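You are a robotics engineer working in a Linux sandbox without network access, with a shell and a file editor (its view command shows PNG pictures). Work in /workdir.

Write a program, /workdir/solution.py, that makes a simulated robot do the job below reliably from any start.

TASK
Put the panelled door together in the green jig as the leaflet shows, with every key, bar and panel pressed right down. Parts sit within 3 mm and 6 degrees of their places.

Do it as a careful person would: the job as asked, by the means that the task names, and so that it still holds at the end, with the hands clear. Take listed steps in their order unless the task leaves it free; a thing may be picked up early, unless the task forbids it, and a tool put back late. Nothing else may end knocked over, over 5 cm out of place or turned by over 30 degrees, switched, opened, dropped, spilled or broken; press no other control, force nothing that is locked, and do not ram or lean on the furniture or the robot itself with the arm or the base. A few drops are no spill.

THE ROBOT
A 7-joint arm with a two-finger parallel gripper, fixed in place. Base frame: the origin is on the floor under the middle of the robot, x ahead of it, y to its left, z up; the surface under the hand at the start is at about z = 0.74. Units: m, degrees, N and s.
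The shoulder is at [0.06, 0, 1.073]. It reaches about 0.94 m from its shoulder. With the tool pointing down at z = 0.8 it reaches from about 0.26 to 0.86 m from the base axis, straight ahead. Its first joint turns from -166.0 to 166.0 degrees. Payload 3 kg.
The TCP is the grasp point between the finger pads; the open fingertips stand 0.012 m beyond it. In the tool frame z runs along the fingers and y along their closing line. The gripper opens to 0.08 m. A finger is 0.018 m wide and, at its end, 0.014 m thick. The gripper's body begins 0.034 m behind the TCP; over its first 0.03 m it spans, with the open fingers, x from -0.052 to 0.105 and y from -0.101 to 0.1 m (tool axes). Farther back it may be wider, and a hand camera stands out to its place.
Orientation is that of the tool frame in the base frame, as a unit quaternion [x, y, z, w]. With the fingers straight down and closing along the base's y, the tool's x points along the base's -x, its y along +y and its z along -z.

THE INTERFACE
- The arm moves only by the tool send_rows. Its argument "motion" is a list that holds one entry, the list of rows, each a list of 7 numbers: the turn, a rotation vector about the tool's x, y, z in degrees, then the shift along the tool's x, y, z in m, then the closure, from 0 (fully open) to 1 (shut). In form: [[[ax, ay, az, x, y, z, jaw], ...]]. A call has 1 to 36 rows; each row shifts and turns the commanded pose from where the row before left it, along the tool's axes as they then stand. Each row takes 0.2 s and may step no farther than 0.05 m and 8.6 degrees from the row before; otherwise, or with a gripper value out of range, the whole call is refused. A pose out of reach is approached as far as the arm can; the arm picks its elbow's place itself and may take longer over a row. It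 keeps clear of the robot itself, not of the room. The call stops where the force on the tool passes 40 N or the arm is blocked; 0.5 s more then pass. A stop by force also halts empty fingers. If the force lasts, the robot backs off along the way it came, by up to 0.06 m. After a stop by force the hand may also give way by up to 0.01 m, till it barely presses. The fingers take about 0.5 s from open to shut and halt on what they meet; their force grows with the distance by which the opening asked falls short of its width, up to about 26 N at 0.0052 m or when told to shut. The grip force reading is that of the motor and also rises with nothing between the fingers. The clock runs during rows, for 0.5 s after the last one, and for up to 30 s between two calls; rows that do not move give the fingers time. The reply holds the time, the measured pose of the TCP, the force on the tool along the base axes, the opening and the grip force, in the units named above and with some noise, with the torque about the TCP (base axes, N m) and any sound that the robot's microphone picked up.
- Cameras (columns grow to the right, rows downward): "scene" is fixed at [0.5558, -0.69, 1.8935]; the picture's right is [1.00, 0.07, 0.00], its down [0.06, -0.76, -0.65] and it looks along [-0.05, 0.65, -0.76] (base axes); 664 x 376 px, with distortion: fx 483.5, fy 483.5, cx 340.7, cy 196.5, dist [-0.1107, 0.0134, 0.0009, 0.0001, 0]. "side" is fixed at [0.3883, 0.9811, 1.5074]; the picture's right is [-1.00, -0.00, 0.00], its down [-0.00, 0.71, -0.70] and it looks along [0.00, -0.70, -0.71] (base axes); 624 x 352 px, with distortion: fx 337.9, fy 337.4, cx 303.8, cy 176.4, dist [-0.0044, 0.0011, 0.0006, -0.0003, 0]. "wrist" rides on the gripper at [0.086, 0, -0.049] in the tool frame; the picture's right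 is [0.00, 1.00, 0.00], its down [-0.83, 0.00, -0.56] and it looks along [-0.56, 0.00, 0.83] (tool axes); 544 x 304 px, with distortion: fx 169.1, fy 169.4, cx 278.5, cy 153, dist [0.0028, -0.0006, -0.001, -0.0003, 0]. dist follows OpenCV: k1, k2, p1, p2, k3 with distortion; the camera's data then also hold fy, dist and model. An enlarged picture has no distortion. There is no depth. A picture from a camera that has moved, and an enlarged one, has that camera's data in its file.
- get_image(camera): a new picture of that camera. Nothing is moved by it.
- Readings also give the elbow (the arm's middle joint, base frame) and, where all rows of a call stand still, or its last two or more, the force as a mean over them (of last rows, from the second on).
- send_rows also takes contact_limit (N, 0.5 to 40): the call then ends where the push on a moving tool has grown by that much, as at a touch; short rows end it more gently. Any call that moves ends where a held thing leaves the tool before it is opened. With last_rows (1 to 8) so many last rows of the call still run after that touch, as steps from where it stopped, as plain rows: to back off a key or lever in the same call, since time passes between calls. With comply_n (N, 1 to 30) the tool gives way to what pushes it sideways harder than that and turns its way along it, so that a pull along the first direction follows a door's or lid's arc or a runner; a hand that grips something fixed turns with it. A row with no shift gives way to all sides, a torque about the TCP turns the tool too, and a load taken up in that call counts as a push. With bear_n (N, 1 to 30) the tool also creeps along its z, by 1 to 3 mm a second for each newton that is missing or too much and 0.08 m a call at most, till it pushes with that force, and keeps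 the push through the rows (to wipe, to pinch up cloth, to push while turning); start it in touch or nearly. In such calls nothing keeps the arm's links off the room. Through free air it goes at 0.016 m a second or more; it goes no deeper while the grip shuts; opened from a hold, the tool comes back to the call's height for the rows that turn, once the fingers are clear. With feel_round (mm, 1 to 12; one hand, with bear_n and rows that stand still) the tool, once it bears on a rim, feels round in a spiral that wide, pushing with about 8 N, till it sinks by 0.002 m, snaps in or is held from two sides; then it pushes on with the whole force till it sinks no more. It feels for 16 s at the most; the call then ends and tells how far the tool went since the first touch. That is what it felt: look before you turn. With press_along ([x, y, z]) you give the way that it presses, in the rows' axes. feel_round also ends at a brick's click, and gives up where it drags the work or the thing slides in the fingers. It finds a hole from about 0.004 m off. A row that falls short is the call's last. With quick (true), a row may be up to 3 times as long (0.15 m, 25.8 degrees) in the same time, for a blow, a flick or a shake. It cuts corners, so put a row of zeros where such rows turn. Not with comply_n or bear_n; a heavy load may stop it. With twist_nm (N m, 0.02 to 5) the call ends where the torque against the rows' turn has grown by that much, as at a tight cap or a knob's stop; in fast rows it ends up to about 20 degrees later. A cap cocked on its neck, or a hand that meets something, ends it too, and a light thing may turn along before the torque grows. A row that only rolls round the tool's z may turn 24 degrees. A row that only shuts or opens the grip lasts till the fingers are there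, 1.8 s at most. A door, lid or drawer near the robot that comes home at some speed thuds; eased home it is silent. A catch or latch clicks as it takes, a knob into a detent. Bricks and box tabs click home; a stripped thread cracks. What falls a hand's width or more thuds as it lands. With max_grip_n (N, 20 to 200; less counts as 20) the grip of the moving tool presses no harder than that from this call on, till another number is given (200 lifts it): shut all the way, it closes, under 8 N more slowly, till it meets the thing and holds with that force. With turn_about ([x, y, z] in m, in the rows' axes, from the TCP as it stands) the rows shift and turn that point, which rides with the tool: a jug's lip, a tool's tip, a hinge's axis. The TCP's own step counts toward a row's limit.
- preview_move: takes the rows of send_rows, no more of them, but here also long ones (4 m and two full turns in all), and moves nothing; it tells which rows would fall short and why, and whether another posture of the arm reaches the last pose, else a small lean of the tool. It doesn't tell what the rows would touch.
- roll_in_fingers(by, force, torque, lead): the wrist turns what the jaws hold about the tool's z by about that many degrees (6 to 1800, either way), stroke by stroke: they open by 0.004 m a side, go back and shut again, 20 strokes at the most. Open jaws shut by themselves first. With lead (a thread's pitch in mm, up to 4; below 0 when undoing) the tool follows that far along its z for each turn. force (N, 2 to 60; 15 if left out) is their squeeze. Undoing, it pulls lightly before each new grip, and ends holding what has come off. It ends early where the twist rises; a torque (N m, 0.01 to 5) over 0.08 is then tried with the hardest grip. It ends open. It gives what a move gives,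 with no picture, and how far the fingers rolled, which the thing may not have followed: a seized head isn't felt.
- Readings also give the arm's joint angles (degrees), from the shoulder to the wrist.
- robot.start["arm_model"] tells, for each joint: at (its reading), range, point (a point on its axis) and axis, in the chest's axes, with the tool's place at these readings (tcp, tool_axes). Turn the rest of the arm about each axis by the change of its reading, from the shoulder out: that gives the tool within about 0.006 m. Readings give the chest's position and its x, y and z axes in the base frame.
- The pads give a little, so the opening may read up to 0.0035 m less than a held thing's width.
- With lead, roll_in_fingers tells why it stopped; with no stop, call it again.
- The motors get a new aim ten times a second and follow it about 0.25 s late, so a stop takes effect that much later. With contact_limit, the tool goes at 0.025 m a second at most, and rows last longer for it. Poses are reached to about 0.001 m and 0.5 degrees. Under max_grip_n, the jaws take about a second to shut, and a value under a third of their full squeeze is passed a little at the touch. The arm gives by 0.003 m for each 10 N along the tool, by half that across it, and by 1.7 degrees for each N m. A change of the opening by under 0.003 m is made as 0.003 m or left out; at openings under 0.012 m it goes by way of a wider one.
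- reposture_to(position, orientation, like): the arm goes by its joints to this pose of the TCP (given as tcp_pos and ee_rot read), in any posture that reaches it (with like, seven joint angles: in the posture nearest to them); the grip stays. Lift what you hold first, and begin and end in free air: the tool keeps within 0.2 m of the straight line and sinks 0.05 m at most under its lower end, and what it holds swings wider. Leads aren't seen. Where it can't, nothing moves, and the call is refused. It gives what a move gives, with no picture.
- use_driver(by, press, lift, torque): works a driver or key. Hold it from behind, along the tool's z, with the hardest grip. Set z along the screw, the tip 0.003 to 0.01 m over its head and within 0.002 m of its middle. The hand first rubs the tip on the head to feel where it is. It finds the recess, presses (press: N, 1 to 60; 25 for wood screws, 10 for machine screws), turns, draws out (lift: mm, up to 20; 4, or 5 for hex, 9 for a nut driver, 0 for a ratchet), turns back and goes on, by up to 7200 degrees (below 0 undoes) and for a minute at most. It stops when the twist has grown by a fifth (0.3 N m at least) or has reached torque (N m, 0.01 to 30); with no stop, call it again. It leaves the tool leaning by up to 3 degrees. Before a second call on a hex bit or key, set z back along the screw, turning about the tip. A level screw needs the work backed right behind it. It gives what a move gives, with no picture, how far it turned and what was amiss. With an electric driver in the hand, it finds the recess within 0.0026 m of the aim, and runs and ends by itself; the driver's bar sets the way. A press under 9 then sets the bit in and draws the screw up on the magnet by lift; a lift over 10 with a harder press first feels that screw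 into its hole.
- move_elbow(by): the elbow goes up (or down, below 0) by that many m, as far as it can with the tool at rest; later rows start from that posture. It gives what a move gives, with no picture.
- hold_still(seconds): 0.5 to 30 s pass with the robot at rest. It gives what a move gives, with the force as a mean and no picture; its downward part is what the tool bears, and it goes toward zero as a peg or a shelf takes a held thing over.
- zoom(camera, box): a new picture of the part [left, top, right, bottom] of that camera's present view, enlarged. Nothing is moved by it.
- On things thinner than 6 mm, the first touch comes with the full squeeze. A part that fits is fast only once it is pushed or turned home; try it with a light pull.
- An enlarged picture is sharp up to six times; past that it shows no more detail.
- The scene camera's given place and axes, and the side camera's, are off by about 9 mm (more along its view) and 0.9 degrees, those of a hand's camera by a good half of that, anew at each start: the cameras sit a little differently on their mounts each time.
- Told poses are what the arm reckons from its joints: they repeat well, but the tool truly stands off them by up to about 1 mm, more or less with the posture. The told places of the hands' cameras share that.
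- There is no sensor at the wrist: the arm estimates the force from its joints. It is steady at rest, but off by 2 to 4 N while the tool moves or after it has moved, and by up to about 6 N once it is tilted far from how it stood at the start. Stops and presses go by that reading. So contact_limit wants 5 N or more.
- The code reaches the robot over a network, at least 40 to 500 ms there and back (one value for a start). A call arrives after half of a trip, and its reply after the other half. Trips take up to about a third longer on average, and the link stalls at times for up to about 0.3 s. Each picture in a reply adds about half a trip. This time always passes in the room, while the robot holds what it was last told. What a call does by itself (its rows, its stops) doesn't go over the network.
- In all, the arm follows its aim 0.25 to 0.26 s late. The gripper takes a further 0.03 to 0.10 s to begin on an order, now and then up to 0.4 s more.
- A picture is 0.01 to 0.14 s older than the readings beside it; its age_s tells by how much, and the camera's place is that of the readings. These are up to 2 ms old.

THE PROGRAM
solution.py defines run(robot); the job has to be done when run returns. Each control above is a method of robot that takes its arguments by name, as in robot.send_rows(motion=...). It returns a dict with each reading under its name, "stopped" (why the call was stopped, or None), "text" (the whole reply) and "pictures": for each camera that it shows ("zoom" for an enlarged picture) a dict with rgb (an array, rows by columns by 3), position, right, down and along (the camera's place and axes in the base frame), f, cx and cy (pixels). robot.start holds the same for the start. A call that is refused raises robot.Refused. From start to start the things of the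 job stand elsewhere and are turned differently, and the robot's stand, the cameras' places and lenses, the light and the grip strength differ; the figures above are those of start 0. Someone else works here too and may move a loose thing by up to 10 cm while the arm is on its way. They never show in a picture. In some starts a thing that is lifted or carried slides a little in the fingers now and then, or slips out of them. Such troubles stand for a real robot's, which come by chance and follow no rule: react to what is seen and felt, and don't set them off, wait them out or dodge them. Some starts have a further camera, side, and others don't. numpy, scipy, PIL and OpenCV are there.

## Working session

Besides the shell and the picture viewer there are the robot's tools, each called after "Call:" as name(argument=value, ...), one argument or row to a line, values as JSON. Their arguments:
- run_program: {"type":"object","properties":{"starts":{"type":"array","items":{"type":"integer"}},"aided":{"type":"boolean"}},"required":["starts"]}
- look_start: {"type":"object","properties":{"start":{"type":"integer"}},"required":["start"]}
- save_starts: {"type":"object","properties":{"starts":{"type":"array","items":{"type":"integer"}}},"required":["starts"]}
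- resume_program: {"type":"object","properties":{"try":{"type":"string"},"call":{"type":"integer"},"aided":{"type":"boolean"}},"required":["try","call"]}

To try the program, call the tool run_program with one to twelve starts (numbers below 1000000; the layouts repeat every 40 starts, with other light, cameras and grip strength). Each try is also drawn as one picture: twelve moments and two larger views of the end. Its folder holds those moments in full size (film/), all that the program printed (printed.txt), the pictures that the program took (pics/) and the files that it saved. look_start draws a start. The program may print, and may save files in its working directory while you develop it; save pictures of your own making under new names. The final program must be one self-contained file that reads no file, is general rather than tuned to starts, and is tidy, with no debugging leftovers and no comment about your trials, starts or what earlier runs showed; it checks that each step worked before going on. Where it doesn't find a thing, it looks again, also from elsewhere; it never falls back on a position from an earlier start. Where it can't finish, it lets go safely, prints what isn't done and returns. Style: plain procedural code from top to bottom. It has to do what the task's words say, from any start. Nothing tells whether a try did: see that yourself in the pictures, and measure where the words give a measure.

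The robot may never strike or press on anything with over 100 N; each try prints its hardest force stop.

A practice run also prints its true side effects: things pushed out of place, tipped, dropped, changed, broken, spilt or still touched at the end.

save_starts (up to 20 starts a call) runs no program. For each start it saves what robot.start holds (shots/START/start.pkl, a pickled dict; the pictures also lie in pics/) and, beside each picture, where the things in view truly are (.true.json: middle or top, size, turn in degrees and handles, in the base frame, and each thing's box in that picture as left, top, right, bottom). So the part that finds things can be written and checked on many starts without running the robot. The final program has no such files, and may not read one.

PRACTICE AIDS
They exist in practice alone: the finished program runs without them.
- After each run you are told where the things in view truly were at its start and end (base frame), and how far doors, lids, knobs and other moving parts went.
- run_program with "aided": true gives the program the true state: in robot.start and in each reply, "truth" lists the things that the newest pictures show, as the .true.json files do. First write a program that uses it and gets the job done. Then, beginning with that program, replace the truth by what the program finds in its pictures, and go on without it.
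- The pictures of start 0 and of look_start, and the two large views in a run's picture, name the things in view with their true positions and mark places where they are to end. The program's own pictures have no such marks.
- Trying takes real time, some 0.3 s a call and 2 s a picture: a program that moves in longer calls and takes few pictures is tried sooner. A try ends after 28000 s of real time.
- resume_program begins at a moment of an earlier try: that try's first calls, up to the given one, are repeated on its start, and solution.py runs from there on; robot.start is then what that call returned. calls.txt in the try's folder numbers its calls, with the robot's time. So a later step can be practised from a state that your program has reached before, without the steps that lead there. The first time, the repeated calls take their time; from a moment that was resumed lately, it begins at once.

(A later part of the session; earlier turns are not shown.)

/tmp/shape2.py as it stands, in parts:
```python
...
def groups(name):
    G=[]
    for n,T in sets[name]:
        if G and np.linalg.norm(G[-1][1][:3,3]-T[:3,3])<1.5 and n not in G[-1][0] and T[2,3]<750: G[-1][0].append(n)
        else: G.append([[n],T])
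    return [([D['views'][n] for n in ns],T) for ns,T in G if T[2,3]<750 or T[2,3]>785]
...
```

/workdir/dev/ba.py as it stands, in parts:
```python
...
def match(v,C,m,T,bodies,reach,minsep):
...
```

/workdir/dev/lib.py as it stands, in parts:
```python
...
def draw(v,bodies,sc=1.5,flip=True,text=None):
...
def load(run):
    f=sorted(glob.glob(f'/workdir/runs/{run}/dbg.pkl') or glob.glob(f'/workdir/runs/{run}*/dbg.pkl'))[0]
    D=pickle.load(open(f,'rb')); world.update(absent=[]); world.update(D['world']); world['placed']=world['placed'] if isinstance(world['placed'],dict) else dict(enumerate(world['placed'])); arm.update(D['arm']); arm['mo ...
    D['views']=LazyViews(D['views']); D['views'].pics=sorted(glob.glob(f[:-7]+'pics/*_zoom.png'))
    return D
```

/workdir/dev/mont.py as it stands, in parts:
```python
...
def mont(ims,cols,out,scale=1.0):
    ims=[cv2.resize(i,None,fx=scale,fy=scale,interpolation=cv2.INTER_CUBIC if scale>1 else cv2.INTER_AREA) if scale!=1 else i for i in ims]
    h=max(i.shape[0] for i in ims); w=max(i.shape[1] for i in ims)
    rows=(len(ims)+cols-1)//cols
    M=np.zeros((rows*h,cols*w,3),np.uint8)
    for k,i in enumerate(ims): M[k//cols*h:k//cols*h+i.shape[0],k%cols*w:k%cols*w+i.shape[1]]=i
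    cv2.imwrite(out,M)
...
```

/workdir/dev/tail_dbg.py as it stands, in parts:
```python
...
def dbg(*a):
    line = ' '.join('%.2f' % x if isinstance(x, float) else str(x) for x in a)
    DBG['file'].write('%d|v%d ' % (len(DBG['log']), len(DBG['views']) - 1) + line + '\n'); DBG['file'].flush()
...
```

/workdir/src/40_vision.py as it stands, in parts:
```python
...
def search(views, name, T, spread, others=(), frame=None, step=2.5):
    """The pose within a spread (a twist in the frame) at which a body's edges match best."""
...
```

```bash
cd /workdir && export OMP_NUM_THREADS=1; python dev/digest.py 260 '018_*'; ls runs | tail -20; ls runs/018_start3; cat dev/show.py; cat dev/lib.py
```

```text
== 018_start1
1:L0.9P0.8 2:L0.4P0.6 3:L-0.0P0.3 4:L2.4P0.6 5:L0.9P0.5 6:L0.1P0.5 7:L0.1P0.4 8:L1.0P0.7,0.6,0.5
0 stile@13 L3.3 L3.2 L-0.1 P0.4 
9 cross bar@360 L5.1 x0.27 F40 None x0.10 x0.00 x0.52 x0.39 x0.00 x0.00 x0.00 x0.40 x0.47 x0.23 
9 cross bar@564 x0.00 x0.00 x0.20 x0.33 x0.35 x0.49 x0.31 x0.00 x0.30 x0.00 x0.54 x0.48 x0.50 x0.43 x0.50 x0.47 x0.29 x0.00 x0.00 x0.18 x0.17 x0.18 x0.35 x0.50 x0.19 x0.26 x0.16 x0.15 x0.00 x0.24 x0.00 x0.33 x0.33 x0.13 x0.41 x0.44 x0.18 x0.00 
== 018_start11
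0:L0.1P0.2 1:L-0.2P0.3 2:L-0.0P0.1 3:L-0.1P0.5 5:L0.1P0.1 6:L0.2P0.2 7:L0.1P0.4 8:L0.9P0.2,0.2,0.2 10:L2.2P0.7,1.3,0.3 11:L4.0P0.1
4 key@153 shift shift L0.3 P0.1 
9 cross bar@373 L4.2 J0.47 [1.04 0.67 -0.07] J0.47 [1.06 0.66 -0.07] L2.8 P1.0,1.4,0.4 J0.92 [1.19 1.08 -0.1] 
12 oak panel@500 L3.2 P-1.2 P-1.4 None P-1.4 None P-1.4 None P-1.4 None P-1.4 None P-1.4 None None 
12 oak panel@579 P-1.4 None None None None None None None None 
== 018_start15
0:L-0.0P-0.1 1:L-0.1P-0.2 2:L-0.1P-0.0 3:L-0.1P-0.2 4:L0.3P-0.1 5:L0.1P-0.3 6:L-0.2P-0.2 7:L-0.2P-0.2 8:L2.0P-0.1,-0.1,-0.2
9 cross bar@309 L3.3 L9.0 J0.58 [0.1 -0.03 0.09] J0.58 [0.1 -0.03 0.09] L7.2 J0.51 [-0.03 0.19 0.06] J0.51 [-0.03 0.19 0.06] L13.7 J0.59 [0.24 0.42 -0.14] J0.59 [0.24 0.42 -0.14] FR L12.4 L14.8 L12.1 FR L11.6 J0.40 [0.12 -0.1 0.05] J0.39 [0.12 -0.21 -0.03] L8.
9 cross bar@774 x0.49 x0.00 x0.00 x0.00 x0.00 J0.41 [-0.06 0.31 -0.06] J0.41 [-0.06 0.31 -0.06] J0.38 [-0.18 0.2 -0.02] J0.38 [-0.18 0.2 -0.02] J0.37 [0.08 0.15 -0.13] J0.37 [0.08 0.16 -0.13] L13.2 J0.36 [0.17 0.19 -0.13] J0.36 [0.18 0.21 -0.12] L15.7 J0.38 [0
== 018_start18
0:L-0.0P-0.3 1:L-0.7P0.0 3:L-0.2P-0.3 5:L-0.3P-0.1 6:L0.2P-0.3 7:L0.2P0.0 8:L0.7P-0.2,-0.0,-0.2 9:L0.4P0.2,0.3,-0.1 10:L4.1P-0.1,0.1,-0.2 11:L1.5P-0.2 12:L3.3P-0.3 13:L3.6P-0.1 14:L3.3P-0.1 15:L4.1P-0.2
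2 rail@79 LOST@91 L-0.2 P-0.3 
4 key@162 L11.4 FR L-0.1 P-0.1 
16 walnut panel@585 shift LOST@619 L4.8 P-0.1 P-0.2 P0.1 P-0.1 P0.0 P-0.1 P-0.2 P-0.1 P-0.1 P-0.2,-0.1,-0.1 P-0.3,0.0,-0.4 P-0.2,-0.3,-0.1 P-0.1 P-0.2 P-0.2 P-0.2 P-0.2 P-0.2 
== 018_start23
0:L0.3P0.7 1:L-0.4P0.7 2:L0.2P0.6 3:L0.0P0.5 5:L0.3P0.5 6:L0.1P0.5 8:L0.4P0.7,0.6,0.6 9:L3.4P0.6,0.7,0.1 10:L4.3P0.6,0.8,0.8
4 key@144 shift shift shift shift L-0.6 P0.6 
7 key@323 shift shift L-0.1 P0.5 
11 oak panel@523 LOST@535 L3.6 P0.8 
12 oak panel@572 shift L1.8 P-1.2 P-0.9 None P-1.4 None P-0.8 None P-1.1 None P-1.4 None P-1.1 None 
12 oak panel@670 P-1.1 None P-1.1 None P-1.6 None P-0.9 None P-1.1 None P-0.9 None P-1.1 None P-1.1 None 
== 018_start3
1:L-0.4P0.1 2:L2.7P0.1 5:L-0.3P-0.0 6:L0.1P0.2 7:L-0.1P0.5 8:L0.6P0.4,0.2,0.3 9:L0.1P0.5,0.8,0.1 10:L4.1P0.2,0.3,0.1 15:L2.6P0.1
0 stile@13 L7.1 FR L-0.3 P0.2 
3 rail@130 L0.0 P0.1 J0.85 [0.94 0.03 -0.05] 
4 key@164 L12.6 J0.93 [-1.23 -0.4 0.09] L0.3 P0.0 
11 oak panel@423 L3.4 P0.3 J0.91 [-1.61 0.06 0.09] 
12 oak panel@454 shift L2.6 P0.4 J0.92 [-1.7 0.14 -0.16] 
== 018_start32
0:L0.3P0.4 1:L0.0P0.3 2:L0.0P0.5 3:L-0.1P0.4 4:L0.2P0.3 5:L2.0P0.2 6:L-0.1P0.4 7:L-0.3P0.5 8:L3.5P0.3,0.3,0.4 13:L0.6P0.3 14:L2.9P0.6
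9 cross bar@312 L10.5 L3.3 P0.3,0.4,0.2 
10 cross bar@364 L10.4 FR L10.3 J0.92 [-0.89 0.49 0.1] L9.6 L11.8 FR L-2.4 P0.5,0.9,0.2 
11 oak panel@483 L8.2 L4.9 P0.4 J0.90 [2.12 0.12 -0.22] 
12 oak panel@527 L3.0 P0.5 J0.91 [1.13 -0.06 0.12] 
15 walnut panel@620 L9.1 P10.6 L8.2 P10.2 x0.53 shift L11.2 J0.92 [-1.97 0.66 0.22] L8.5 P9.8 x0.40 x0.54 shift L10.4 J0.93 [-1.38 0.31 0.11] L8.5 P10.0 x0.54 shift L8.3 P9.4 
== 018_start35
0:L0.3P0.2 1:L0.0P0.1 2:L-0.1P0.3 3:L-0.2P0.3 6:L0.1P0.2 7:L-0.0P0.1 8:L2.1P0.1,0.2,0.3 9:L4.7P0.3,0.5,0.3 15:L2.5P0.3
4 key@139 L10.5 FR L0.0 P-0.0 
5 key@187 L10.8 L-0.1 P0.2 
10 cross bar@372 L4.3 L6.3 P7.5,2.8,12.5 L2.0 P0.1,0.1,0.2 
11 oak panel@466 L2.2 P0.2 J0.90 [-1.68 0.06 0.13] 
12 oak panel@495 shift L3.6 P0.1 J0.89 [-2.16 -0.09 -0.2] 
== 018_start36
0:L0.6P0.5 1:L0.2P0.5 2:L0.2P0.8 3:L0.1P0.5 4:L0.2P0.5 5:L-0.1P0.2 6:L0.2P0.5 7:L0.5P0.3 8:L1.6P0.7,0.6,0.7 9:L0.5P0.7,0.8,0.8
10 cross bar@349 L4.1 L4.1 P1.4,0.8,2.3 P1.5,0.8,2.0 L8.4 L7.3 L4.4 x0.47 x0.46 x0.00 x0.54 x0.50 L14.9 L15.1 x0.43 L16.4 L0.0 P0.2,0.8,-2.3 P0.3,0.5,-2.1 L0.9 P0.4,0.6,-2.3 P0.4,0.5,-2.1 L1.2 P0.5,0.6,-2.4 P0.4,0.7,-2.0 L-0.4 P0.4,0.6,-2.2 P0.4,0.6,-2.4 L0.1 
10 cross bar@783 P0.7,0.4,-2.3 L0.6 P0.5,0.5,-2.3 P0.5,0.5,-2.4 L0.4 P0.4,0.5,-1.9 L0.4 P0.6,0.5,-2.5 L0.4 P0.6,0.5,-2.4 L7.3 J0.88 [-1.84 1.04 0.03] L6.6 P0.5,0.9,-2.2 L1.5 P0.7,1.3,-2.4 L8.2 J0.89 [-0.93 -0.32 -0.09] L9.8 J0.12 [2.31 4.85 0.52] J0.34 [-30.34
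== 018_start6
0:L-0.0P0.1 1:L-0.2P0.4 2:L0.1P0.1 3:L-0.1P0.1 5:L0.3P0.1 6:L-0.1P0.0 7:L0.1P0.2
4 key@142 shift shift L0.4 P0.1 
8 middle bar@320 L6.6 L7.5 L5.7 P1.2,1.6,0.3 P1.0,1.6,0.4 L4.2 P2.0,1.9,1.8 P1.7,1.7,1.7 L1.8 P1.7,1.7,1.6 L1.8 P1.8,1.6,1.6 P1.8,1.8,1.9 L1.8 P1.7,1.7,1.7 P1.7,1.6,1.7 L2.2 P1.7,1.6,1.8 L2.0 P1.7,1.8,1.7 L2.1 P1.7,1.6,1.9 
8 middle bar@693 L2.2 P1.6,1.7,1.8 L2.2 P1.7,1.5,1.7 L2.2 P1.7,1.5,1.6 L2.3 P1.6,1.6,1.7 L2.4 P1.6,1.7,1.7 P1.7,1.6,1.6 L2.6 P1.7,1.5,1.5 L2.2 P1.9,1.8,1.6 L2.7 P1.7,1.7,1.7 
== 018_start7
0:L0.1P-0.1 1:L-0.1P0.2 3:L0.1P0.1 5:L0.3P0.1 8:L3.8P0.1,-0.0,0.1
2 rail@87 L0.0 P-0.1 J0.87 [0.71 -0.08 0.03] 
4 key@151 L11.1 FR L0.2 P-0.1 
6 key@227 L0.1 L0.3 L0.3 P-0.1 
7 key@283 shift shift shift L0.1 P0.4 
9 cross bar@420 L3.9 L4.3 P6.6,2.3,8.7 L6.0 J0.30 [4.78 5.05 1.7] J0.92 [9.06 8.3 -0.14] FR L4.5 J0.82 [-1.45 -2.35 0.66] L5.1 J0.45 [0.07 0.01 -0.01] J0.45 [0.07 0.01 -0.01] L5.7 J0.52 [0.05 0.17 -0.01] J0.52 [0.05 0.17 -0.02] FR L5.5 P9.0,3.3,14.2 L12.8 J0.5
== 018_start8
0:L-0.2P0.5 2:L0.2P0.4 3:L0.0P0.5 6:L0.2P0.6 7:L0.3P0.9
1 stile@47 L3.7 L3.4 L3.7 L3.4 F40 L3.9 L4.4 L0.2 P0.9 
4 key@270 L12.0 L0.4 P0.2 
5 key@319 L11.2 FR L-0.0 P0.4 
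8 middle bar@422 L6.5 L8.0 L3.8 P1.4,2.0,0.8 P1.5,1.7,0.7 L4.1 P4.1,2.7,2.4 P2.1,2.2,2.2 L2.0 P2.1,2.2,2.4 L2.0 P2.2,2.1,2.2 L1.6 P2.0,2.1,2.3 P2.2,2.0,2.2 L2.4 P2.4,2.1,2.2 P2.0,2.3,2.1 L2.1 P2.3,2.1,2.5 P2.1,1.9,2.2 L1.7 P2.0,2.2,2.0 
8 middle bar@804 L2.0 P2.2,2.1,2.1 L2.0 P2.2,2.2,2.1 L2.2 P2.2,2.1,2.2 L1.9 P2.2,2.0,2.3 L1.7 P2.2,1.9,2.0 P2.2,2.1,2.3 L2.1 P2.2,2.3,2.0 P2.2,2.2,2.4 L2.4 P2.1,2.0,2.2 P2.0,2.0,2.1 L2.3 P2.2,1.9,2.3 
017_start23
017_start3
017_start32
017_start35
017_start36
017_start6
017_start7
017_start8
018_start1
018_start11
018_start15
018_start18
018_start23
018_start3
018_start32
018_start35
018_start36
018_start6
018_start7
018_start8
calls.txt
dbg.pkl
dbg.txt
film
film.png
pics
printed.txt
solution.py
exec(open('/workdir/dev/lib.py').read())
D=load(sys.argv[1]); ims=[]; sc=float(sys.argv[4]) if len(sys.argv)>4 else 1
for k in eval(sys.argv[2]):
    v=D['views'][abs(k)]; d=[p for n,p in D['draws'] if n==k]
    ims.append(draw(v,(d[-1] if d else [])+(v['fingers'] if k>=0 and len(sys.argv)>5 else []),sc,flip='tool' in v,text=str(k)))
mont(ims,int(sys.argv[3]),'/tmp/a.png')
import glob,pickle,sys,time,json
for f in sorted(glob.glob('/workdir/src/*.py')): exec(compile(open(f).read(),f,'exec'))
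sys.path.insert(0,'/workdir/dev'); from mont import mont
np.set_printoptions(suppress=True,linewidth=200,precision=2)
world['models']=kit_models()
def draw(v,bodies,sc=1.5,flip=True,text=None):
    im=cv2.resize(np.ascontiguousarray(v['image'].clip(0,255).astype(np.uint8)[...,::-1]),None,fx=sc,fy=sc,interpolation=cv2.INTER_CUBIC)
    B=[(world['models'][n] if isinstance(n,str) else n,T) for n,T in bodies]
    for k,(m,T) in enumerate(B):
        uv=edges_of(v,m,T,B[:k]+B[k+1:])[1]
        for u in ((uv+.5)*sc-.5): cv2.circle(im,(int(round(u[0]*16)),int(round(u[1]*16))),8,(255,0,255),-1,cv2.LINE_AA,4)
    im=np.ascontiguousarray(im[::-1,::-1]) if flip else im
    if text: cv2.putText(im,text,(4,14),0,0.45,(0,255,255),1)
    return im
def survey_views(s):
    st=pickle.load(open(f'/workdir/shots/{s}/start.pkl','rb')); note(st)
    arm['told mount']=arm['mount']=inv(arm['tool'])@told_pose(st['pictures']['wrist']); arm['offset']=np.zeros(3)
    J,L=pickle.load(open(f'/workdir/runs/009_start{s}/log.pkl','rb')); V=[]
    for v in L:
        w=dict(image=v['rgb'].astype(np.float32),f=v['f'],centre=v['c'],told=v['told'],eye=v['told'],fingers=[],tag=v['tag'],reading=v['tool'],opening=v['opening'])
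        if v['tag']!='scene': mount_view(w)
        V.append(w)
    return V
S12=[0,1,6,11,12,15,17,18,21,26,31,35]
def truth(s):
    out={}
    for c in ('scene','side','wrist'):
        for t in json.load(open(f'/workdir/shots/{s}/pics/000_{c}.true.json'))['things']: out[(t['name'],tuple(t['centre']))]=t
    return list(out.values())
NAME={'short mitred rail':'rail','long middle bar':'middle bar','butterfly key':'key','oak panel':'oak panel','long mitred stile':'stile','short cross bar':'cross bar','walnut panel':'walnut panel'}
def views32():
    P=pickle.load(open('/workdir/runs/008_start32/pics.pkl','rb')); X,B,E=pickle.load(open('/workdir/dev/ba3.pkl','rb'))[:3]
    V=[dict(image=p['rgb'].astype(np.float32),f=p['f'],centre=np.array([p['cx'],p['cy']])-.5,eye=told_pose(p)@twist(e)@X['X'],fingers=[],tag=p['tag']) for p,e in zip(P,E)]
    N={'cross':'cross bar','middle':'middle bar','panel':'oak panel'}
    return V,[(N.get(n,n),T) for n,T in B]
def dbg(*a): pass
dbg_view=dbg_draw=dbg_snap=dbg
class LazyViews(list):
    def __getitem__(s,n):
        v=list.__getitem__(s,n)
        if 'fingers' not in v:
            v['image']=v['image'].astype(np.float32) if 'image' in v else cv2.imread(s.pics[n])[...,::-1].astype(np.float32)
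            if 'reading' in v: mount_view(v)
            else: v['fingers']=[]
        return v
def load(run):
    f=sorted(glob.glob(f'/workdir/runs/{run}/dbg.pkl') or glob.glob(f'/workdir/runs/{run}*/dbg.pkl'))[0]
    D=pickle.load(open(f,'rb')); world.update(absent=[]); world.update(D['world']); world['placed']=world['placed'] if isinstance(world['placed'],dict) else dict(enumerate(world['placed'])); arm.update(D['arm']); arm['model']['shoulder']=(arm['model']['chest']+arm['model']['point'][0])[:2]
    D['views']=LazyViews(D['views']); D['views'].pics=sorted(glob.glob(f[:-7]+'pics/*_zoom.png'))
    return D
```

View /workdir/start0/pics/000_scene.png

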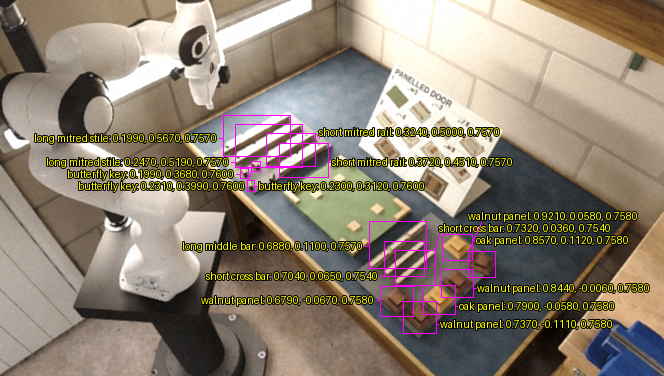

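```bash
cd /workdir && show(){ awk -F'|' -v a=$2 -v b=$3 '$1>=a && $1<=b' runs/$1/dbg.txt | grep -v "rated\|-- call\|TEXT" | sed 's/  */ /g' | cut -c1-140; }; echo; show 018_start1 360 392; echo; show 018_start6 320 362; echo; show 018_start15 309 345
```

```text
360|v79 jig 0.92 [0.06 0.02 0.02]
360|v79 parts [0.84 0.84 0.87 0.85 0.61 0.6 0.45 0.5 0.72]
360|v79 ===== 9 cross bar
364|v81 examine cross bar [ 427.71 -452.74 747.39] 3.68 0.93 moved 1.02
364|v81 plan fit [-19. 0. 14.5 0. 180. 0. ] (12, 10)
367|v82 last look [ 427.67 -452.75 747.3 ] 3.86 0.74
368|v82 steer [-0.04 -0.48 0. -0.3 ]
369|v82 steer [0.56 0.22 0. 0.27]
370|v82 feel 15 short 0.49 [-2.1 -1.8 2.2] None
371|v82 grip 11.50 [-0.29 -0.22 -0.5 0.17 0.07 -0.16] [-1.6 -2.5 1. ]
371|v82 roomiest [ 0.27 -0.08 0.04]
374|v83 load [0.65 0.87 0.87] [ 0.03 -0.21 -1.8 0.02 0.75 0.28]
376|v84 load [0.9 0.9 0.9] [ 0.07 -0.07 0. 0. 0.04 0.08]
376|v84 door [ 0.05 -0.07 -0.26 0. -0. 0. ]
377|v84 steer [-0.4 0.59 0. 0.11]
378|v84 steer [ 0.6 -0.11 0. 0.11]
379|v84 steer [ 0.7 -0.21 0. 0.11]
380|v84 steer [-0.9 -0.11 0. 0.11]
381|v84 steer [-0.2 -0.11 0. -0.46]
382|v84 feel 16.64 short 6.77 [-1.8 -0.8 0.9] stopped in row 12: the force on the tool
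382|v84 left 5.14 [-0.17 -0.33 -5.13 0.08 -0.32 0.35]
383|v85 load [0.34 0.59 0.92] [ 1.91 0.28 -1.21 0.02 -4.4 -0.31]
383|v85 off [ 2.08 0.34 13.57]
387|v86 jig 0.89 [-0.06 0.02 -0.01]
387|v86 parts [0.82 0.12 0.64 0.8 0.59 0.66 0.27 0.21 0.37]
387|v86 roomiest [-0.06 0.01 0.01]
389|v87 load [0.61 0.6 0.54] [-0.04 -0.25 -0.04 -0.02 0.02 0.32]

320|v73 jig 0.89 [-0.01 0.05 0.02]
320|v73 parts [0.79 0.91 0.78 0.79 0.53 0.53 0.66 0.67]
320|v73 ===== 8 middle bar
326|v76 examine middle bar [642.16 70.7 748.1 ] 0.92 0.86 moved 0.89
326|v76 plan fit [ 0. 0. 19. 0. 180. 0.] (12, 10)
329|v77 last look [642.13 70.57 748.38] 0.18 0.84
330|v77 steer [-0.07 0.11 0. 0.03]
331|v77 steer [0.03 0.21 0. 0.03]
332|v77 feel 15 short 0.12 [-1.3 -2.1 0.2] None
333|v77 grip 11.40 [-0.16 -0.67 -0.12 0.11 0.04 -0.03] [-1.4 -2.6 1. ]
333|v77 roomiest [ 0.12 -0.04 0.01]
336|v78 load [0.76 0.76 0.87] [ 1.29 -0.02 -0.49 -0.2 0.07 0.06]
338|v79 load [0.86 0.86 0.86] [ 0.02 0.02 -0.02 -0. 0.02 0. ]
338|v79 door [-0.09 -0.1 0.19 -0.01 -0.01 -0. ]
339|v79 steer [0.54 0.24 0. 0.06]
340|v79 steer [0.44 0.24 0. 0.06]
341|v79 steer [-0.76 -0.06 0. 0.06]
342|v79 steer [0.44 0.24 0. 0.06]
343|v79 steer [-0.76 -0.06 0. 0.06]
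344|v79 feel 16.22 short 7.85 [-1.9 -2.2 1.9] stopped in row 11: the force on the tool
344|v79 left 6.62 [ 0.21 -0.45 -6.62 0.23 -0.43 -0.06]
345|v80 load [0.63 0.84 0.84] [ 0.1 0. -0.4 -0.08 -2.77 -0.01]
345|v80 off [ 0.45 1.34 13.23]
349|v81 jig 0.92 [-0.25 -0.15 -0.19]
349|v81 parts [0.78 0.88 0.1 0.75 0.36 0.62 0.23 0.67]
349|v81 roomiest [ 0.11 -0.01 -0.01]
351|v82 load [0.83 0.83 0.83] [ 0.04 -0.01 -0. -0.06 -0.13 0.04]
353|v83 load [0.82 0.83 0.83] [ 0.01 0.01 -0.02 0. -0.02 -0. ]
353|v83 door [-0.41 -0.42 0.26 -0.01 -0. 0.06]
354|v83 steer [ 0.37 -0.21 0. -0.07]
355|v83 steer [-0.43 -0.21 0. -0.08]
356|v83 steer [ 0.47 -0.01 0. -0.08]
357|v83 steer [ 0.47 0.09 0. -0.08]
358|v83 steer [-0.43 0.29 0. 0.39]
359|v83 feel 16.48 short 8.96 [-1.7 -2.2 0.3] stopped in row 11: the force on the tool
359|v83 left 7.48 [ 0.08 0.11 -7.49 0.02 0.04 -0.29]
360|v84 load [0.55 0.78 0.82] [ 0.12 -0.03 -0.14 0.1 -3.01 0.08]
360|v84 off [ 1.48 1.63 13.01]

309|v71 jig 0.92 [-0.09 0.31 -0.02]
309|v71 parts [0.81 0.8 0.79 0.8 0.58 0.7 0.58 0.6 0.69]
309|v71 ===== 9 cross bar
313|v73 examine cross bar [727.79 100.72 748.01] 3.90 0.94 moved 1.91
313|v73 plan fit [-19. 0. 14.5 0. 180. 0. ] (12, 10)
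316|v74 last look [727.72 100.69 748.07] 3.96 0.74
317|v74 steer [-0.04 -0.36 0. -0.05]
318|v74 steer [-0.14 0.64 0. -0.05]
319|v74 feel 15 short 0.55 [-1.2 0. -1.2] None
320|v74 grip 11.30 [ 0.17 -0.04 -0.55 -0.05 0.11 0.05] [-1.2 0. -1.2]
320|v74 roomiest [ 0.23 0.02 -0.01]
323|v75 load [0.63 0.71 0.88] [-1.43 -0.12 1.32 0.04 -0.87 0.49]
325|v76 load [0.57 0.67 0.69] [ 0.05 -0.03 0.12 0.01 0.25 0.06]
325|v76 door [-0.36 -0.08 -0.06 -0.01 -0.01 -0. ]
326|v76 steer [0.05 0.16 0. 0.09]
327|v76 steer [ 0.25 -0.04 0. 0.09]
328|v76 steer [0.05 0.06 0. 0.09]
329|v76 feel 16.84 short 5.18 [-2.3 -0.2 10.3] None
329|v76 left 3.34 [-1.17 -0.14 -3.35 0.01 -0.51 0.01]
330|v77 load [0.31 0.36 0.81] [ 0.04 0.29 -0.83 0.01 -3.28 -0.36]
330|v77 off [ 1.66 2.09 10.01]
334|v78 jig 0.81 [ 0.48 0.39 -0.06]
334|v78 parts [0.09 0.17 0.82 0.79 0.34 0.31 0.27 0.23 0.6 ]
334|v78 roomiest [-0.01 -0.01 -0. ]
336|v79 load [0.58 0.42 0.8 ] [ 1.65 -0.11 -1.09 -0.07 0.36 0.18]
338|v80 load [0.55 0.78 0.94] [ 0.76 0.34 -0.2 0.02 -5.42 -0.26]
338|v80 door [-0.09 -0.16 -0.12 -0.01 -0. 0.01]
339|v80 steer [-0.27 -0.4 0. 0.08]
340|v80 steer [-0.17 -0.2 0. -0.02]
341|v80 feel 18.24 short 11.28 [-1.5 -0.4 0.5] stopped in row 12: the force on the tool
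341|v80 left 9.04 [ 1.26 0.69 -8.95 0.12 -0.33 0.15]
342|v81 load [0.37 0.53 0.5 ] [ 0.01 -0.21 1.89 -0.05 -5.32 0.52]
342|v81 off [ 1.18 1.96 16.34]
```

```bash
cd /workdir && export OMP_NUM_THREADS=1; cat > dev/show2.py <<'E'
exec(open('/workdir/dev/lib.py').read())
ims=[]; sc=float(sys.argv[3])
for run,ks in eval(sys.argv[1]):
    D=load(run)
    for k in ks:
        v=D['views'][abs(k)]; d=[p for n,p in D['draws'] if n==k]
        ims.append(draw(v,(d[-1] if d else []),sc,flip='tool' in v,text=run[4:]+' '+str(k)))
mont(ims,int(sys.argv[2]),'/tmp/a.png')
E
python dev/show2.py "[('018_start1',[-84,-85]),('018_start15',[-76,-77]),('018_start6',[-79,-80])]" 2 1.5
```

```text
(no output)
```

View /tmp/a.png

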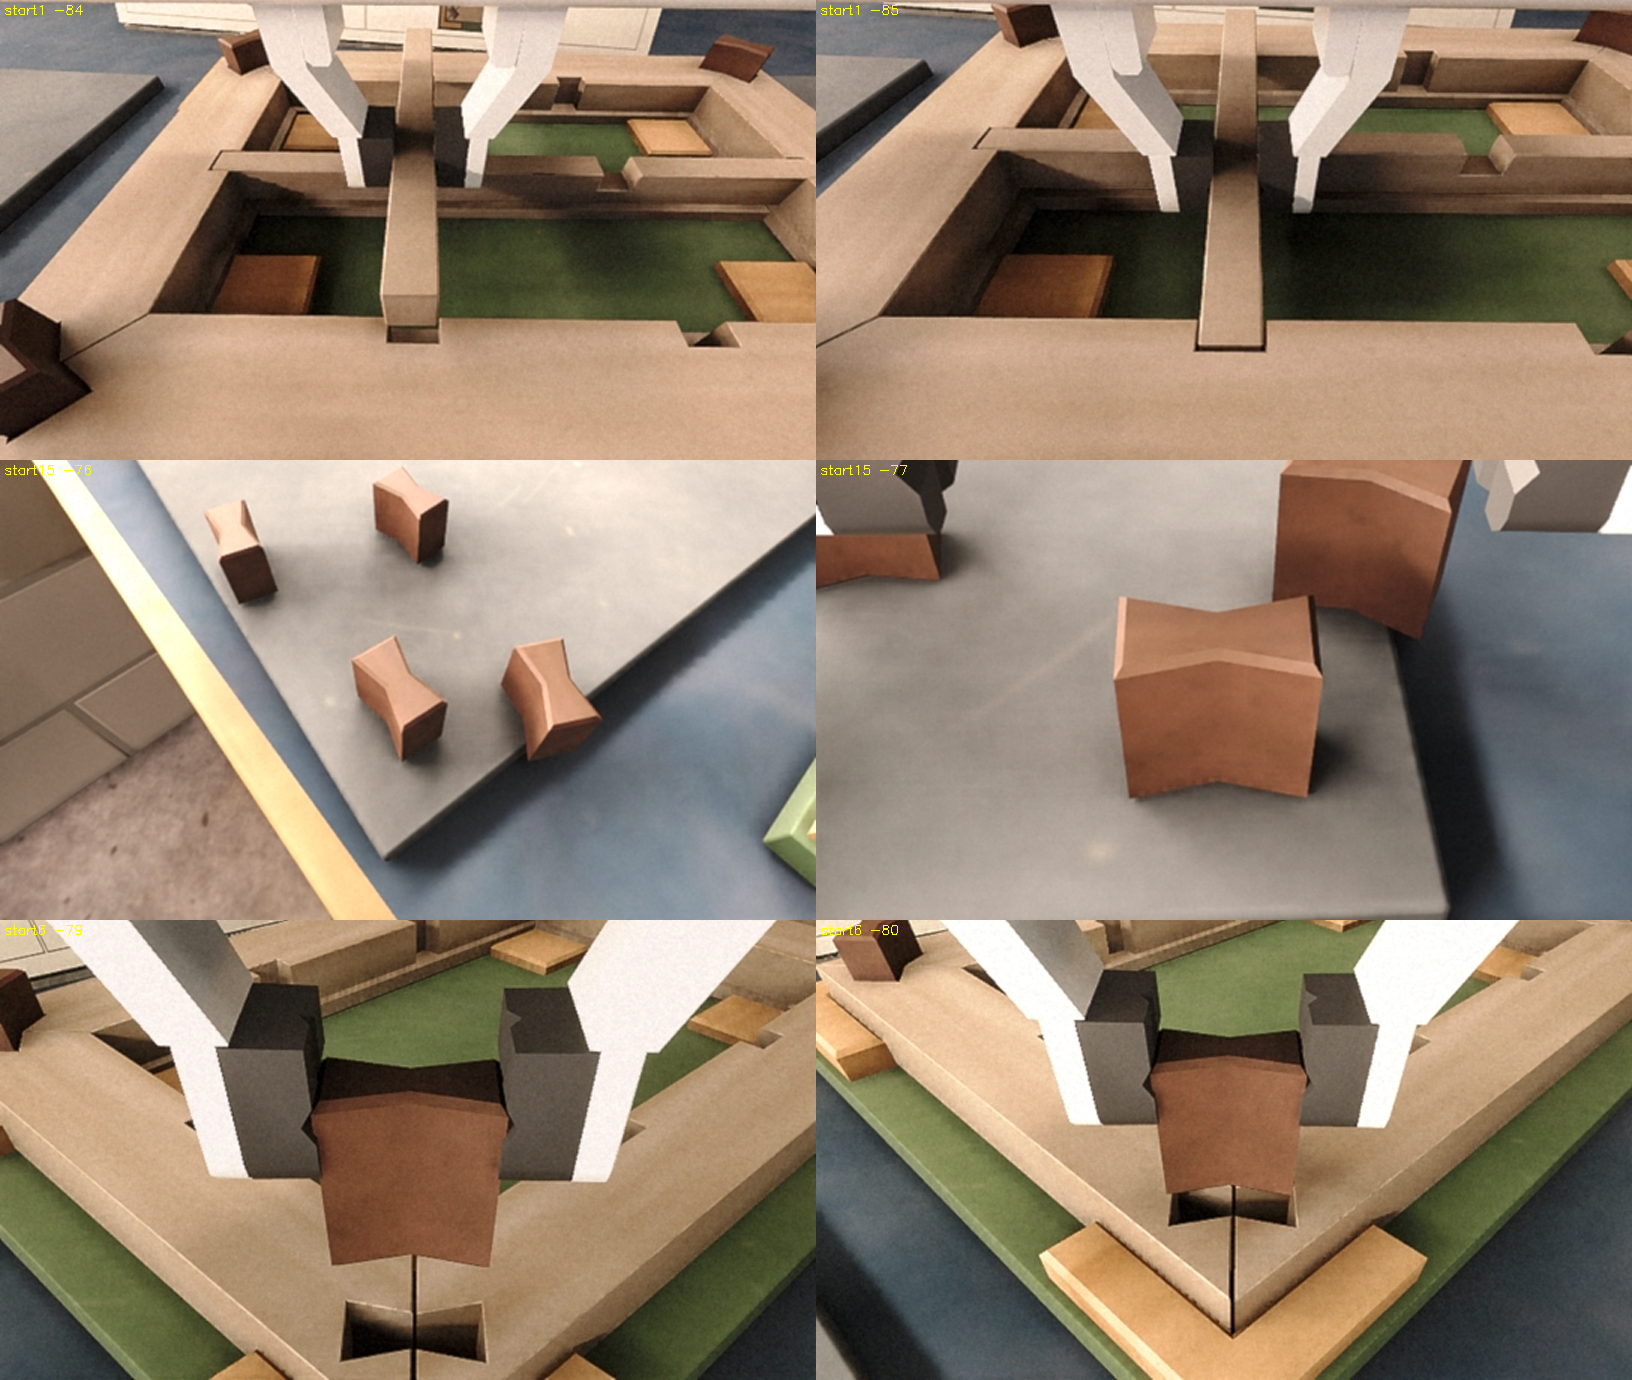

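```bash
cd /workdir && for s in 1 6 15 3; do ls runs/018_start$s/pics/*.png | wc -l; tail -1 runs/018_start$s/dbg.txt | cut -c1-30; ls runs/018_start$s/pics/ | grep png | sed -n '1,6p;$p' | tr '\n' ' '; echo; done; sed -n 1,6p runs/018_start6/calls.txt | cut -c1-200; du -sh runs; df -h /workdir | tail -1
```

```text
271
808|v267 examine cross bar [32
000_scene.png 000_side.png 000_wrist.png 001_zoom.png 003_zoom.png 006_zoom.png 869_zoom.png 
182
1001|v178 press [1.73 1.73 1.7
000_scene.png 000_side.png 000_wrist.png 001_zoom.png 003_zoom.png 005_zoom.png 998_zoom.png 
289
1087|v285 feel 6.50 short 2.23
000_scene.png 000_side.png 000_wrist.png 001_zoom.png 003_zoom.png 005_zoom.png 996_zoom.png 
151
863|v147 press [0.23] 0.23
000_scene.png 000_side.png 000_wrist.png 001_zoom.png 003_zoom.png 005_zoom.png 830_zoom.png 
1 0.5 s zoom
2 2.6 s reposture_to
3 2.8 s zoom
4 4.4 s reposture_to
5 4.5 s zoom
6 6.7 s reposture_to
1.9G	runs
/dev/vda        252G  3.5G   78G   5% /
```

```bash
cd /workdir && export OMP_NUM_THREADS=1; sed -i "s|sorted(glob.glob(f\[:-7\]+'pics/\*_zoom.png'))|sorted(glob.glob(f[:-7]+'pics/*_zoom.png'),key=lambda p:int(p.split('/')[-1].split('_')[0]))|" dev/lib.py; python dev/show2.py "[('018_start15',[-76,-77]),('018_start6',[-79,-80]),('018_start8',[-103,-104])]" 2 1.5; awk -F'|' '$1>=422 && $1<=450' runs/018_start8/dbg.txt | grep "load\|off\|left\|door" | cut -c1-120
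```

```text
438|v110 load [0.68 0.81 0.85] [ 0.01  0.18 -0.9  -0.02  0.33  0.38]
440|v111 load [0.8  0.8  0.85] [ 0.03  0.02 -0.01  0.01 -0.    0.03]
440|v111 door [ 0.12 -0.14  0.03  0.   -0.    0.01]
443|v111 left 6.52 [ 0.19 -0.85 -6.52  0.08 -0.39  0.06]
444|v112 load [0.63 0.74 0.77] [ 0.1   0.01 -0.21  0.01 -2.42  0.01]
444|v112 off [ 1.27  0.79 12.33]
450|v114 load [0.76 0.77 0.77] [ 0.02 -0.    0.02 -0.02 -0.1   0.05]
```

View /tmp/a.png

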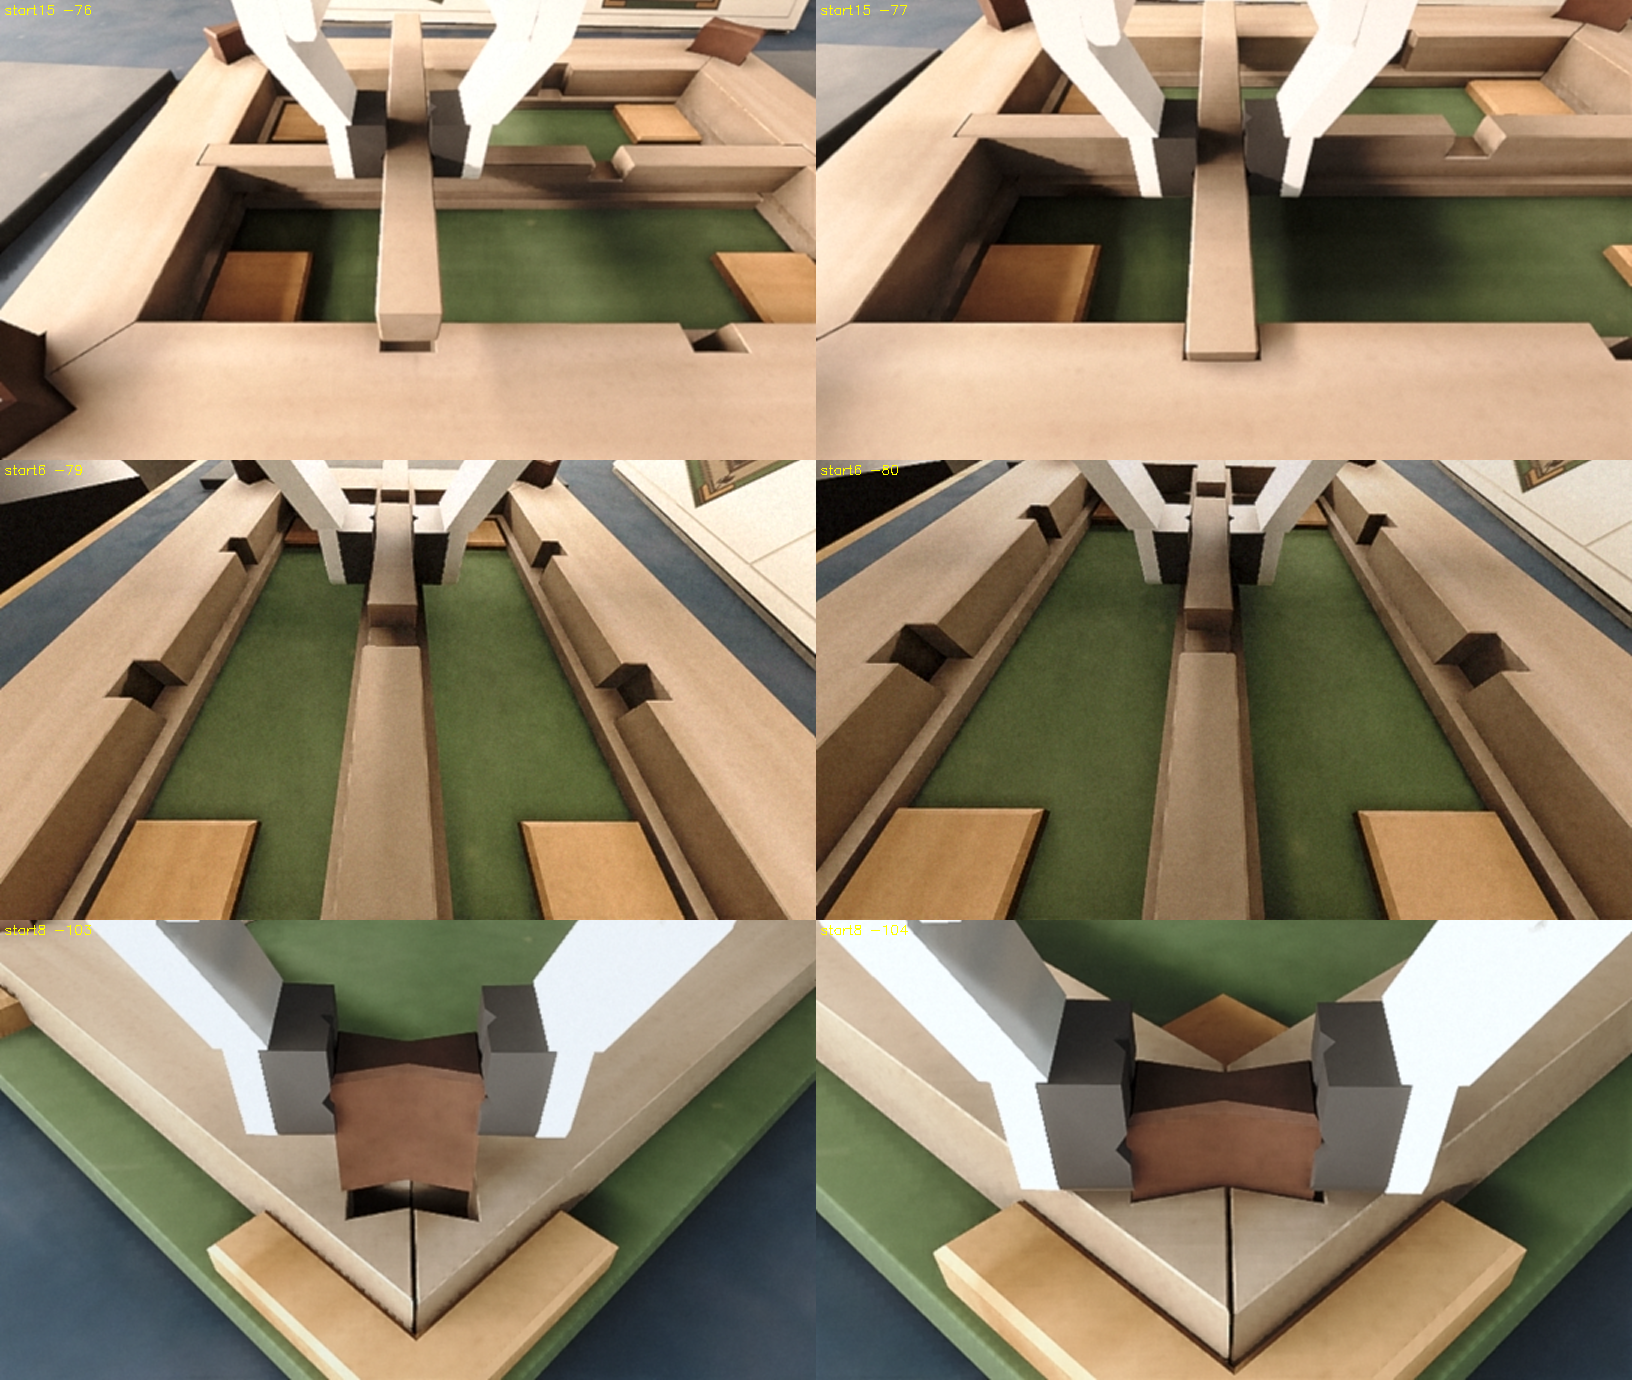

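```bash
cd /workdir && cat > dev/stat_in.py <<'E'
import sys,re,glob,numpy as np
np.set_printoptions(suppress=True,precision=1,linewidth=200)
num=lambda t:np.array([float(x) for x in re.findall(r'-?\d+\.?\d*(?:e-?\d+)?',t)])
for r in sys.argv[2:]:
  for d in sorted(glob.glob(f'/workdir/runs/{r}')):
    try: L=[re.match(r'(\d+)\|v(-?\d+) (\S+) ?(.*)',l) for l in open(d+'/dbg.txt')]
    except: continue
    L=[m.groups() for m in L if m]; seen=set()
    for i,(c,v,k,t) in enumerate(L):
        if k=='=====': step=t
        if k=='left' and re.search(sys.argv[1],step) and step not in seen and L[i+1][2]=='load':
            seen.add(step); a=num(t); b=num(L[i+1][3])[-6:]; st=[num(x[3]) for x in L[i-3:i] if x[2]=='steer'][-1]
            print(d[14:].replace('_start','_'),step.split()[0],'L%.1f'%a[0],'end %.1f %.1f pitch %.1f yaw %.1f'%tuple(a[[1,2,5,6]]),'steer',st[[0,1,3]],'load dx %.1f dz %.1f tilt %.1f'%tuple(b[[0,2,4]]), 'off %.1f'%num(L[i+2][3])[-1])
E
python dev/stat_in.py bar '017_*' '018_*'
```

```text
017_14 middle L1.8 end 0.4 -0.3 pitch 0.2 yaw 0.2 steer [-0.1  0.2 -0.2] load dx 0.0 dz -0.1 tilt -0.0 off 1.9
017_14 cross L3.7 end -0.4 -0.0 pitch -0.3 yaw 0.3 steer [-0.6 -0.5 -0.2] load dx 1.2 dz 0.5 tilt -1.4 off 5.8
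017_14 cross L-0.0 end -0.1 0.2 pitch 0.1 yaw -0.1 steer [0.1 0.1 0.1] load dx -0.0 dz -0.1 tilt 0.1 off 0.3
017_32 middle L4.3 end 0.5 -0.1 pitch 0.3 yaw -0.1 steer [0.2 0.1 0.1] load dx 0.1 dz -0.1 tilt 0.1 off 5.3Traceback (most recent call last):
  File "/workdir/dev/stat_in.py", line 12, in <module>
    seen.add(step); a=num(t); b=num(L[i+1][3])[-6:]; st=[num(x[3]) for x in L[i-3:i] if x[2]=='steer'][-1]
                                                        ~~~~~~~~~~~~~~~~~~~~~~~~~~~~~~~~~~~~~~~~~~~~~~^^^^
IndexError: list index out of range
```

```bash
cd /workdir && sed -i 's/L\[i-3:i\]/L[i-6:i]/; s/if k==.=====.: step=t/if k=="=====": step=t.split()[0]+" "+t/' dev/stat_in.py && python dev/stat_in.py bar '017_*' '018_*' | sed 's/  */ /g'
```

```text
017_14 middle L1.8 end 0.4 -0.3 pitch 0.2 yaw 0.2 steer [-0.1 0.2 -0.2] load dx 0.0 dz -0.1 tilt -0.0 off 1.9
017_14 cross L3.7 end -0.4 -0.0 pitch -0.3 yaw 0.3 steer [-0.6 -0.5 -0.2] load dx 1.2 dz 0.5 tilt -1.4 off 5.8
017_14 cross L-0.0 end -0.1 0.2 pitch 0.1 yaw -0.1 steer [0.1 0.1 0.1] load dx -0.0 dz -0.1 tilt 0.1 off 0.3
017_32 middle L4.3 end 0.5 -0.1 pitch 0.3 yaw -0.1 steer [0.2 0.1 0.1] load dx 0.1 dz -0.1 tilt 0.1 off 5.3
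017_32 cross L6.0 end 0.3 0.8 pitch -0.4 yaw 0.1 steer [0.8 0.1 0.1] load dx 0.6 dz -1.4 tilt -1.7 off 10.8
017_32 cross L-1.2 end -1.6 -0.1 pitch -0.0 yaw -0.1 steer [-0.2 0.2 0.2] load dx -0.0 dz 0.0 tilt 0.0 off 1.3
017_6 middle L2.6 end -0.4 -0.7 pitch 0.6 yaw -0.1 steer [-0.5 0. 0.1] load dx -0.1 dz -0.4 tilt 1.1 off 7.8Traceback (most recent call last):
  File "/workdir/dev/stat_in.py", line 11, in <module>
    if k=='left' and re.search(sys.argv[1],step) and step not in seen and L[i+1][2]=='load':
                                                                          ~^^^^^
IndexError: list index out of range
```

```bash
cd /workdir && sed -i 's/enumerate(L):/enumerate(L[:-2]):/; s/step.split()\[0\],/step.split()[0][:2],/' dev/stat_in.py && python dev/stat_in.py bar '017_*' '018_*' | sed 's/  */ /g' | tail -n +7
```

```text
017_6 mi L2.6 end -0.4 -0.7 pitch 0.6 yaw -0.1 steer [-0.5 0. 0.1] load dx -0.1 dz -0.4 tilt 1.1 off 7.8
018_1 8 L1.0 end 0.0 -0.4 pitch 0.1 yaw -0.1 steer [ 0.1 -0.1 0.2] load dx 0.1 dz -0.0 tilt 0.2 off 1.9
018_1 9 L5.1 end -0.2 -0.3 pitch -0.3 yaw 0.3 steer [-0.2 -0.1 -0.5] load dx 1.9 dz -1.2 tilt -4.4 off 13.6
018_11 8 L0.9 end -0.2 -0.1 pitch 0.1 yaw -0.0 steer [-0.8 -0.5 0.2] load dx 0.0 dz -0.0 tilt 0.0 off 1.4
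018_11 9 L4.2 end -0.8 -0.3 pitch -0.5 yaw -0.0 steer [0.3 0.3 0. ] load dx 0.0 dz -0.3 tilt -3.4 off 10.6
018_11 10 L2.2 end -0.3 0.2 pitch -0.4 yaw -0.0 steer [-0.4 -0.4 0. ] load dx 0.1 dz -0.1 tilt 0.0 off 2.6
018_15 8 L2.0 end -0.1 -0.7 pitch 0.0 yaw -0.1 steer [0.1 0.4 0.2] load dx 0.1 dz -0.1 tilt 0.0 off 1.9
018_15 9 L3.3 end -1.2 -0.1 pitch -0.5 yaw 0.0 steer [0.1 0.1 0.1] load dx 0.0 dz -0.8 tilt -3.3 off 10.0
018_18 8 L0.7 end 0.7 -0.5 pitch 0.1 yaw -0.0 steer [ 0.6 -0.7 0.1] load dx 0.1 dz -0.0 tilt 0.2 off 1.2
018_18 9 L0.4 end -1.0 0.1 pitch 0.2 yaw 0.3 steer [ 0. 0.5 -0.3] load dx 0.0 dz -0.1 tilt 0.1 off 0.8
018_18 10 L4.1 end -0.7 -0.7 pitch -0.4 yaw 0.1 steer [-0.4 -0.4 0.2] load dx -0.0 dz -0.2 tilt -0.9 off 6.4
018_23 8 L0.4 end 0.6 -0.1 pitch 0.2 yaw -0.0 steer [-0.2 -0.7 0.1] load dx 0.0 dz -0.1 tilt 0.1 off 1.1
018_23 9 L3.4 end -0.3 -0.8 pitch -0.2 yaw 0.1 steer [ 0.4 0.1 -0.1] load dx 1.8 dz 0.0 tilt -1.5 off 6.2
018_23 10 L4.3 end -0.8 -0.4 pitch -0.5 yaw 0.3 steer [ 0.1 -0.5 -0.3] load dx 1.4 dz 0.3 tilt -0.8 off 6.3
018_3 8 L0.6 end 0.1 -0.3 pitch 0.1 yaw 0.0 steer [-0. -0.1 -0. ] load dx 0.1 dz -0.1 tilt 0.0 off 0.9
018_3 9 L0.1 end -0.9 -0.1 pitch 0.3 yaw 0.3 steer [ 0.7 0.1 -0.3] load dx 0.0 dz -0.1 tilt 0.0 off 0.6
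018_3 10 L4.1 end -0.5 0.1 pitch -0.7 yaw 0.2 steer [ 0.2 0. -0.1] load dx 1.3 dz 0.4 tilt -1.4 off 7.1
018_32 8 L3.5 end 0.2 -0.2 pitch 0.1 yaw -0.1 steer [0.1 0.5 0.2] load dx 0.1 dz -0.1 tilt 0.1 off 4.0
018_32 9 L10.5 end 0.7 -0.2 pitch -0.0 yaw 0.3 steer [ 0.1 -0.1 -0.1] load dx 0.1 dz -0.0 tilt -0.2 off 11.3
018_32 10 L10.4 end 0.1 -0.4 pitch 0.0 yaw 0.0 steer [ 0.6 0.4 -0. ] load dx 0.1 dz 0.1 tilt -0.1 off 10.8
018_35 8 L2.1 end 0.9 0.2 pitch 0.1 yaw 0.2 steer [ 0.3 -0.8 -0.1] load dx 0.1 dz -0.0 tilt 0.1 off 2.2
018_35 9 L4.7 end -0.5 -0.1 pitch -0.3 yaw -0.0 steer [0.1 0.1 0. ] load dx 0.2 dz -0.6 tilt -1.3 off 7.9
018_35 10 L4.3 end -0.9 -0.1 pitch -0.2 yaw -0.0 steer [0.3 0.1 0.3] load dx 1.3 dz -1.1 tilt -3.3 off 11.5
018_36 8 L1.6 end 0.4 -0.4 pitch 0.3 yaw 0.1 steer [ 0.6 -0.9 -0.3] load dx 0.0 dz -0.1 tilt -0.3 off 1.7
018_36 9 L0.5 end 0.2 0.0 pitch -0.3 yaw -0.1 steer [-0.1 0.2 0.1] load dx -0.0 dz -0.1 tilt 0.2 off 0.5
018_36 10 L4.1 end -0.7 0.1 pitch 0.0 yaw -0.1 steer [ 0.2 -0.2 0.1] load dx -0.0 dz -0.6 tilt 5.1 off 13.2
018_6 8 L6.6 end 0.2 -0.5 pitch -0.4 yaw -0.1 steer [-0.8 -0.1 0.1] load dx 0.1 dz -0.4 tilt -2.8 off 13.2
018_7 8 L3.8 end 0.8 -0.3 pitch 0.3 yaw -0.2 steer [0.1 0.2 0. ] load dx 0.0 dz -0.1 tilt 0.0 off 4.3
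018_7 9 L3.9 end -0.1 -0.4 pitch -0.2 yaw 0.0 steer [ 0. 0.1 -0. ] load dx 0.0 dz -0.8 tilt -3.3 off 10.2
018_8 8 L6.5 end 0.2 -0.8 pitch -0.4 yaw 0.1 steer [ 0.2 -0.1 -0.1] load dx 0.1 dz -0.2 tilt -2.4 off 12.3
```

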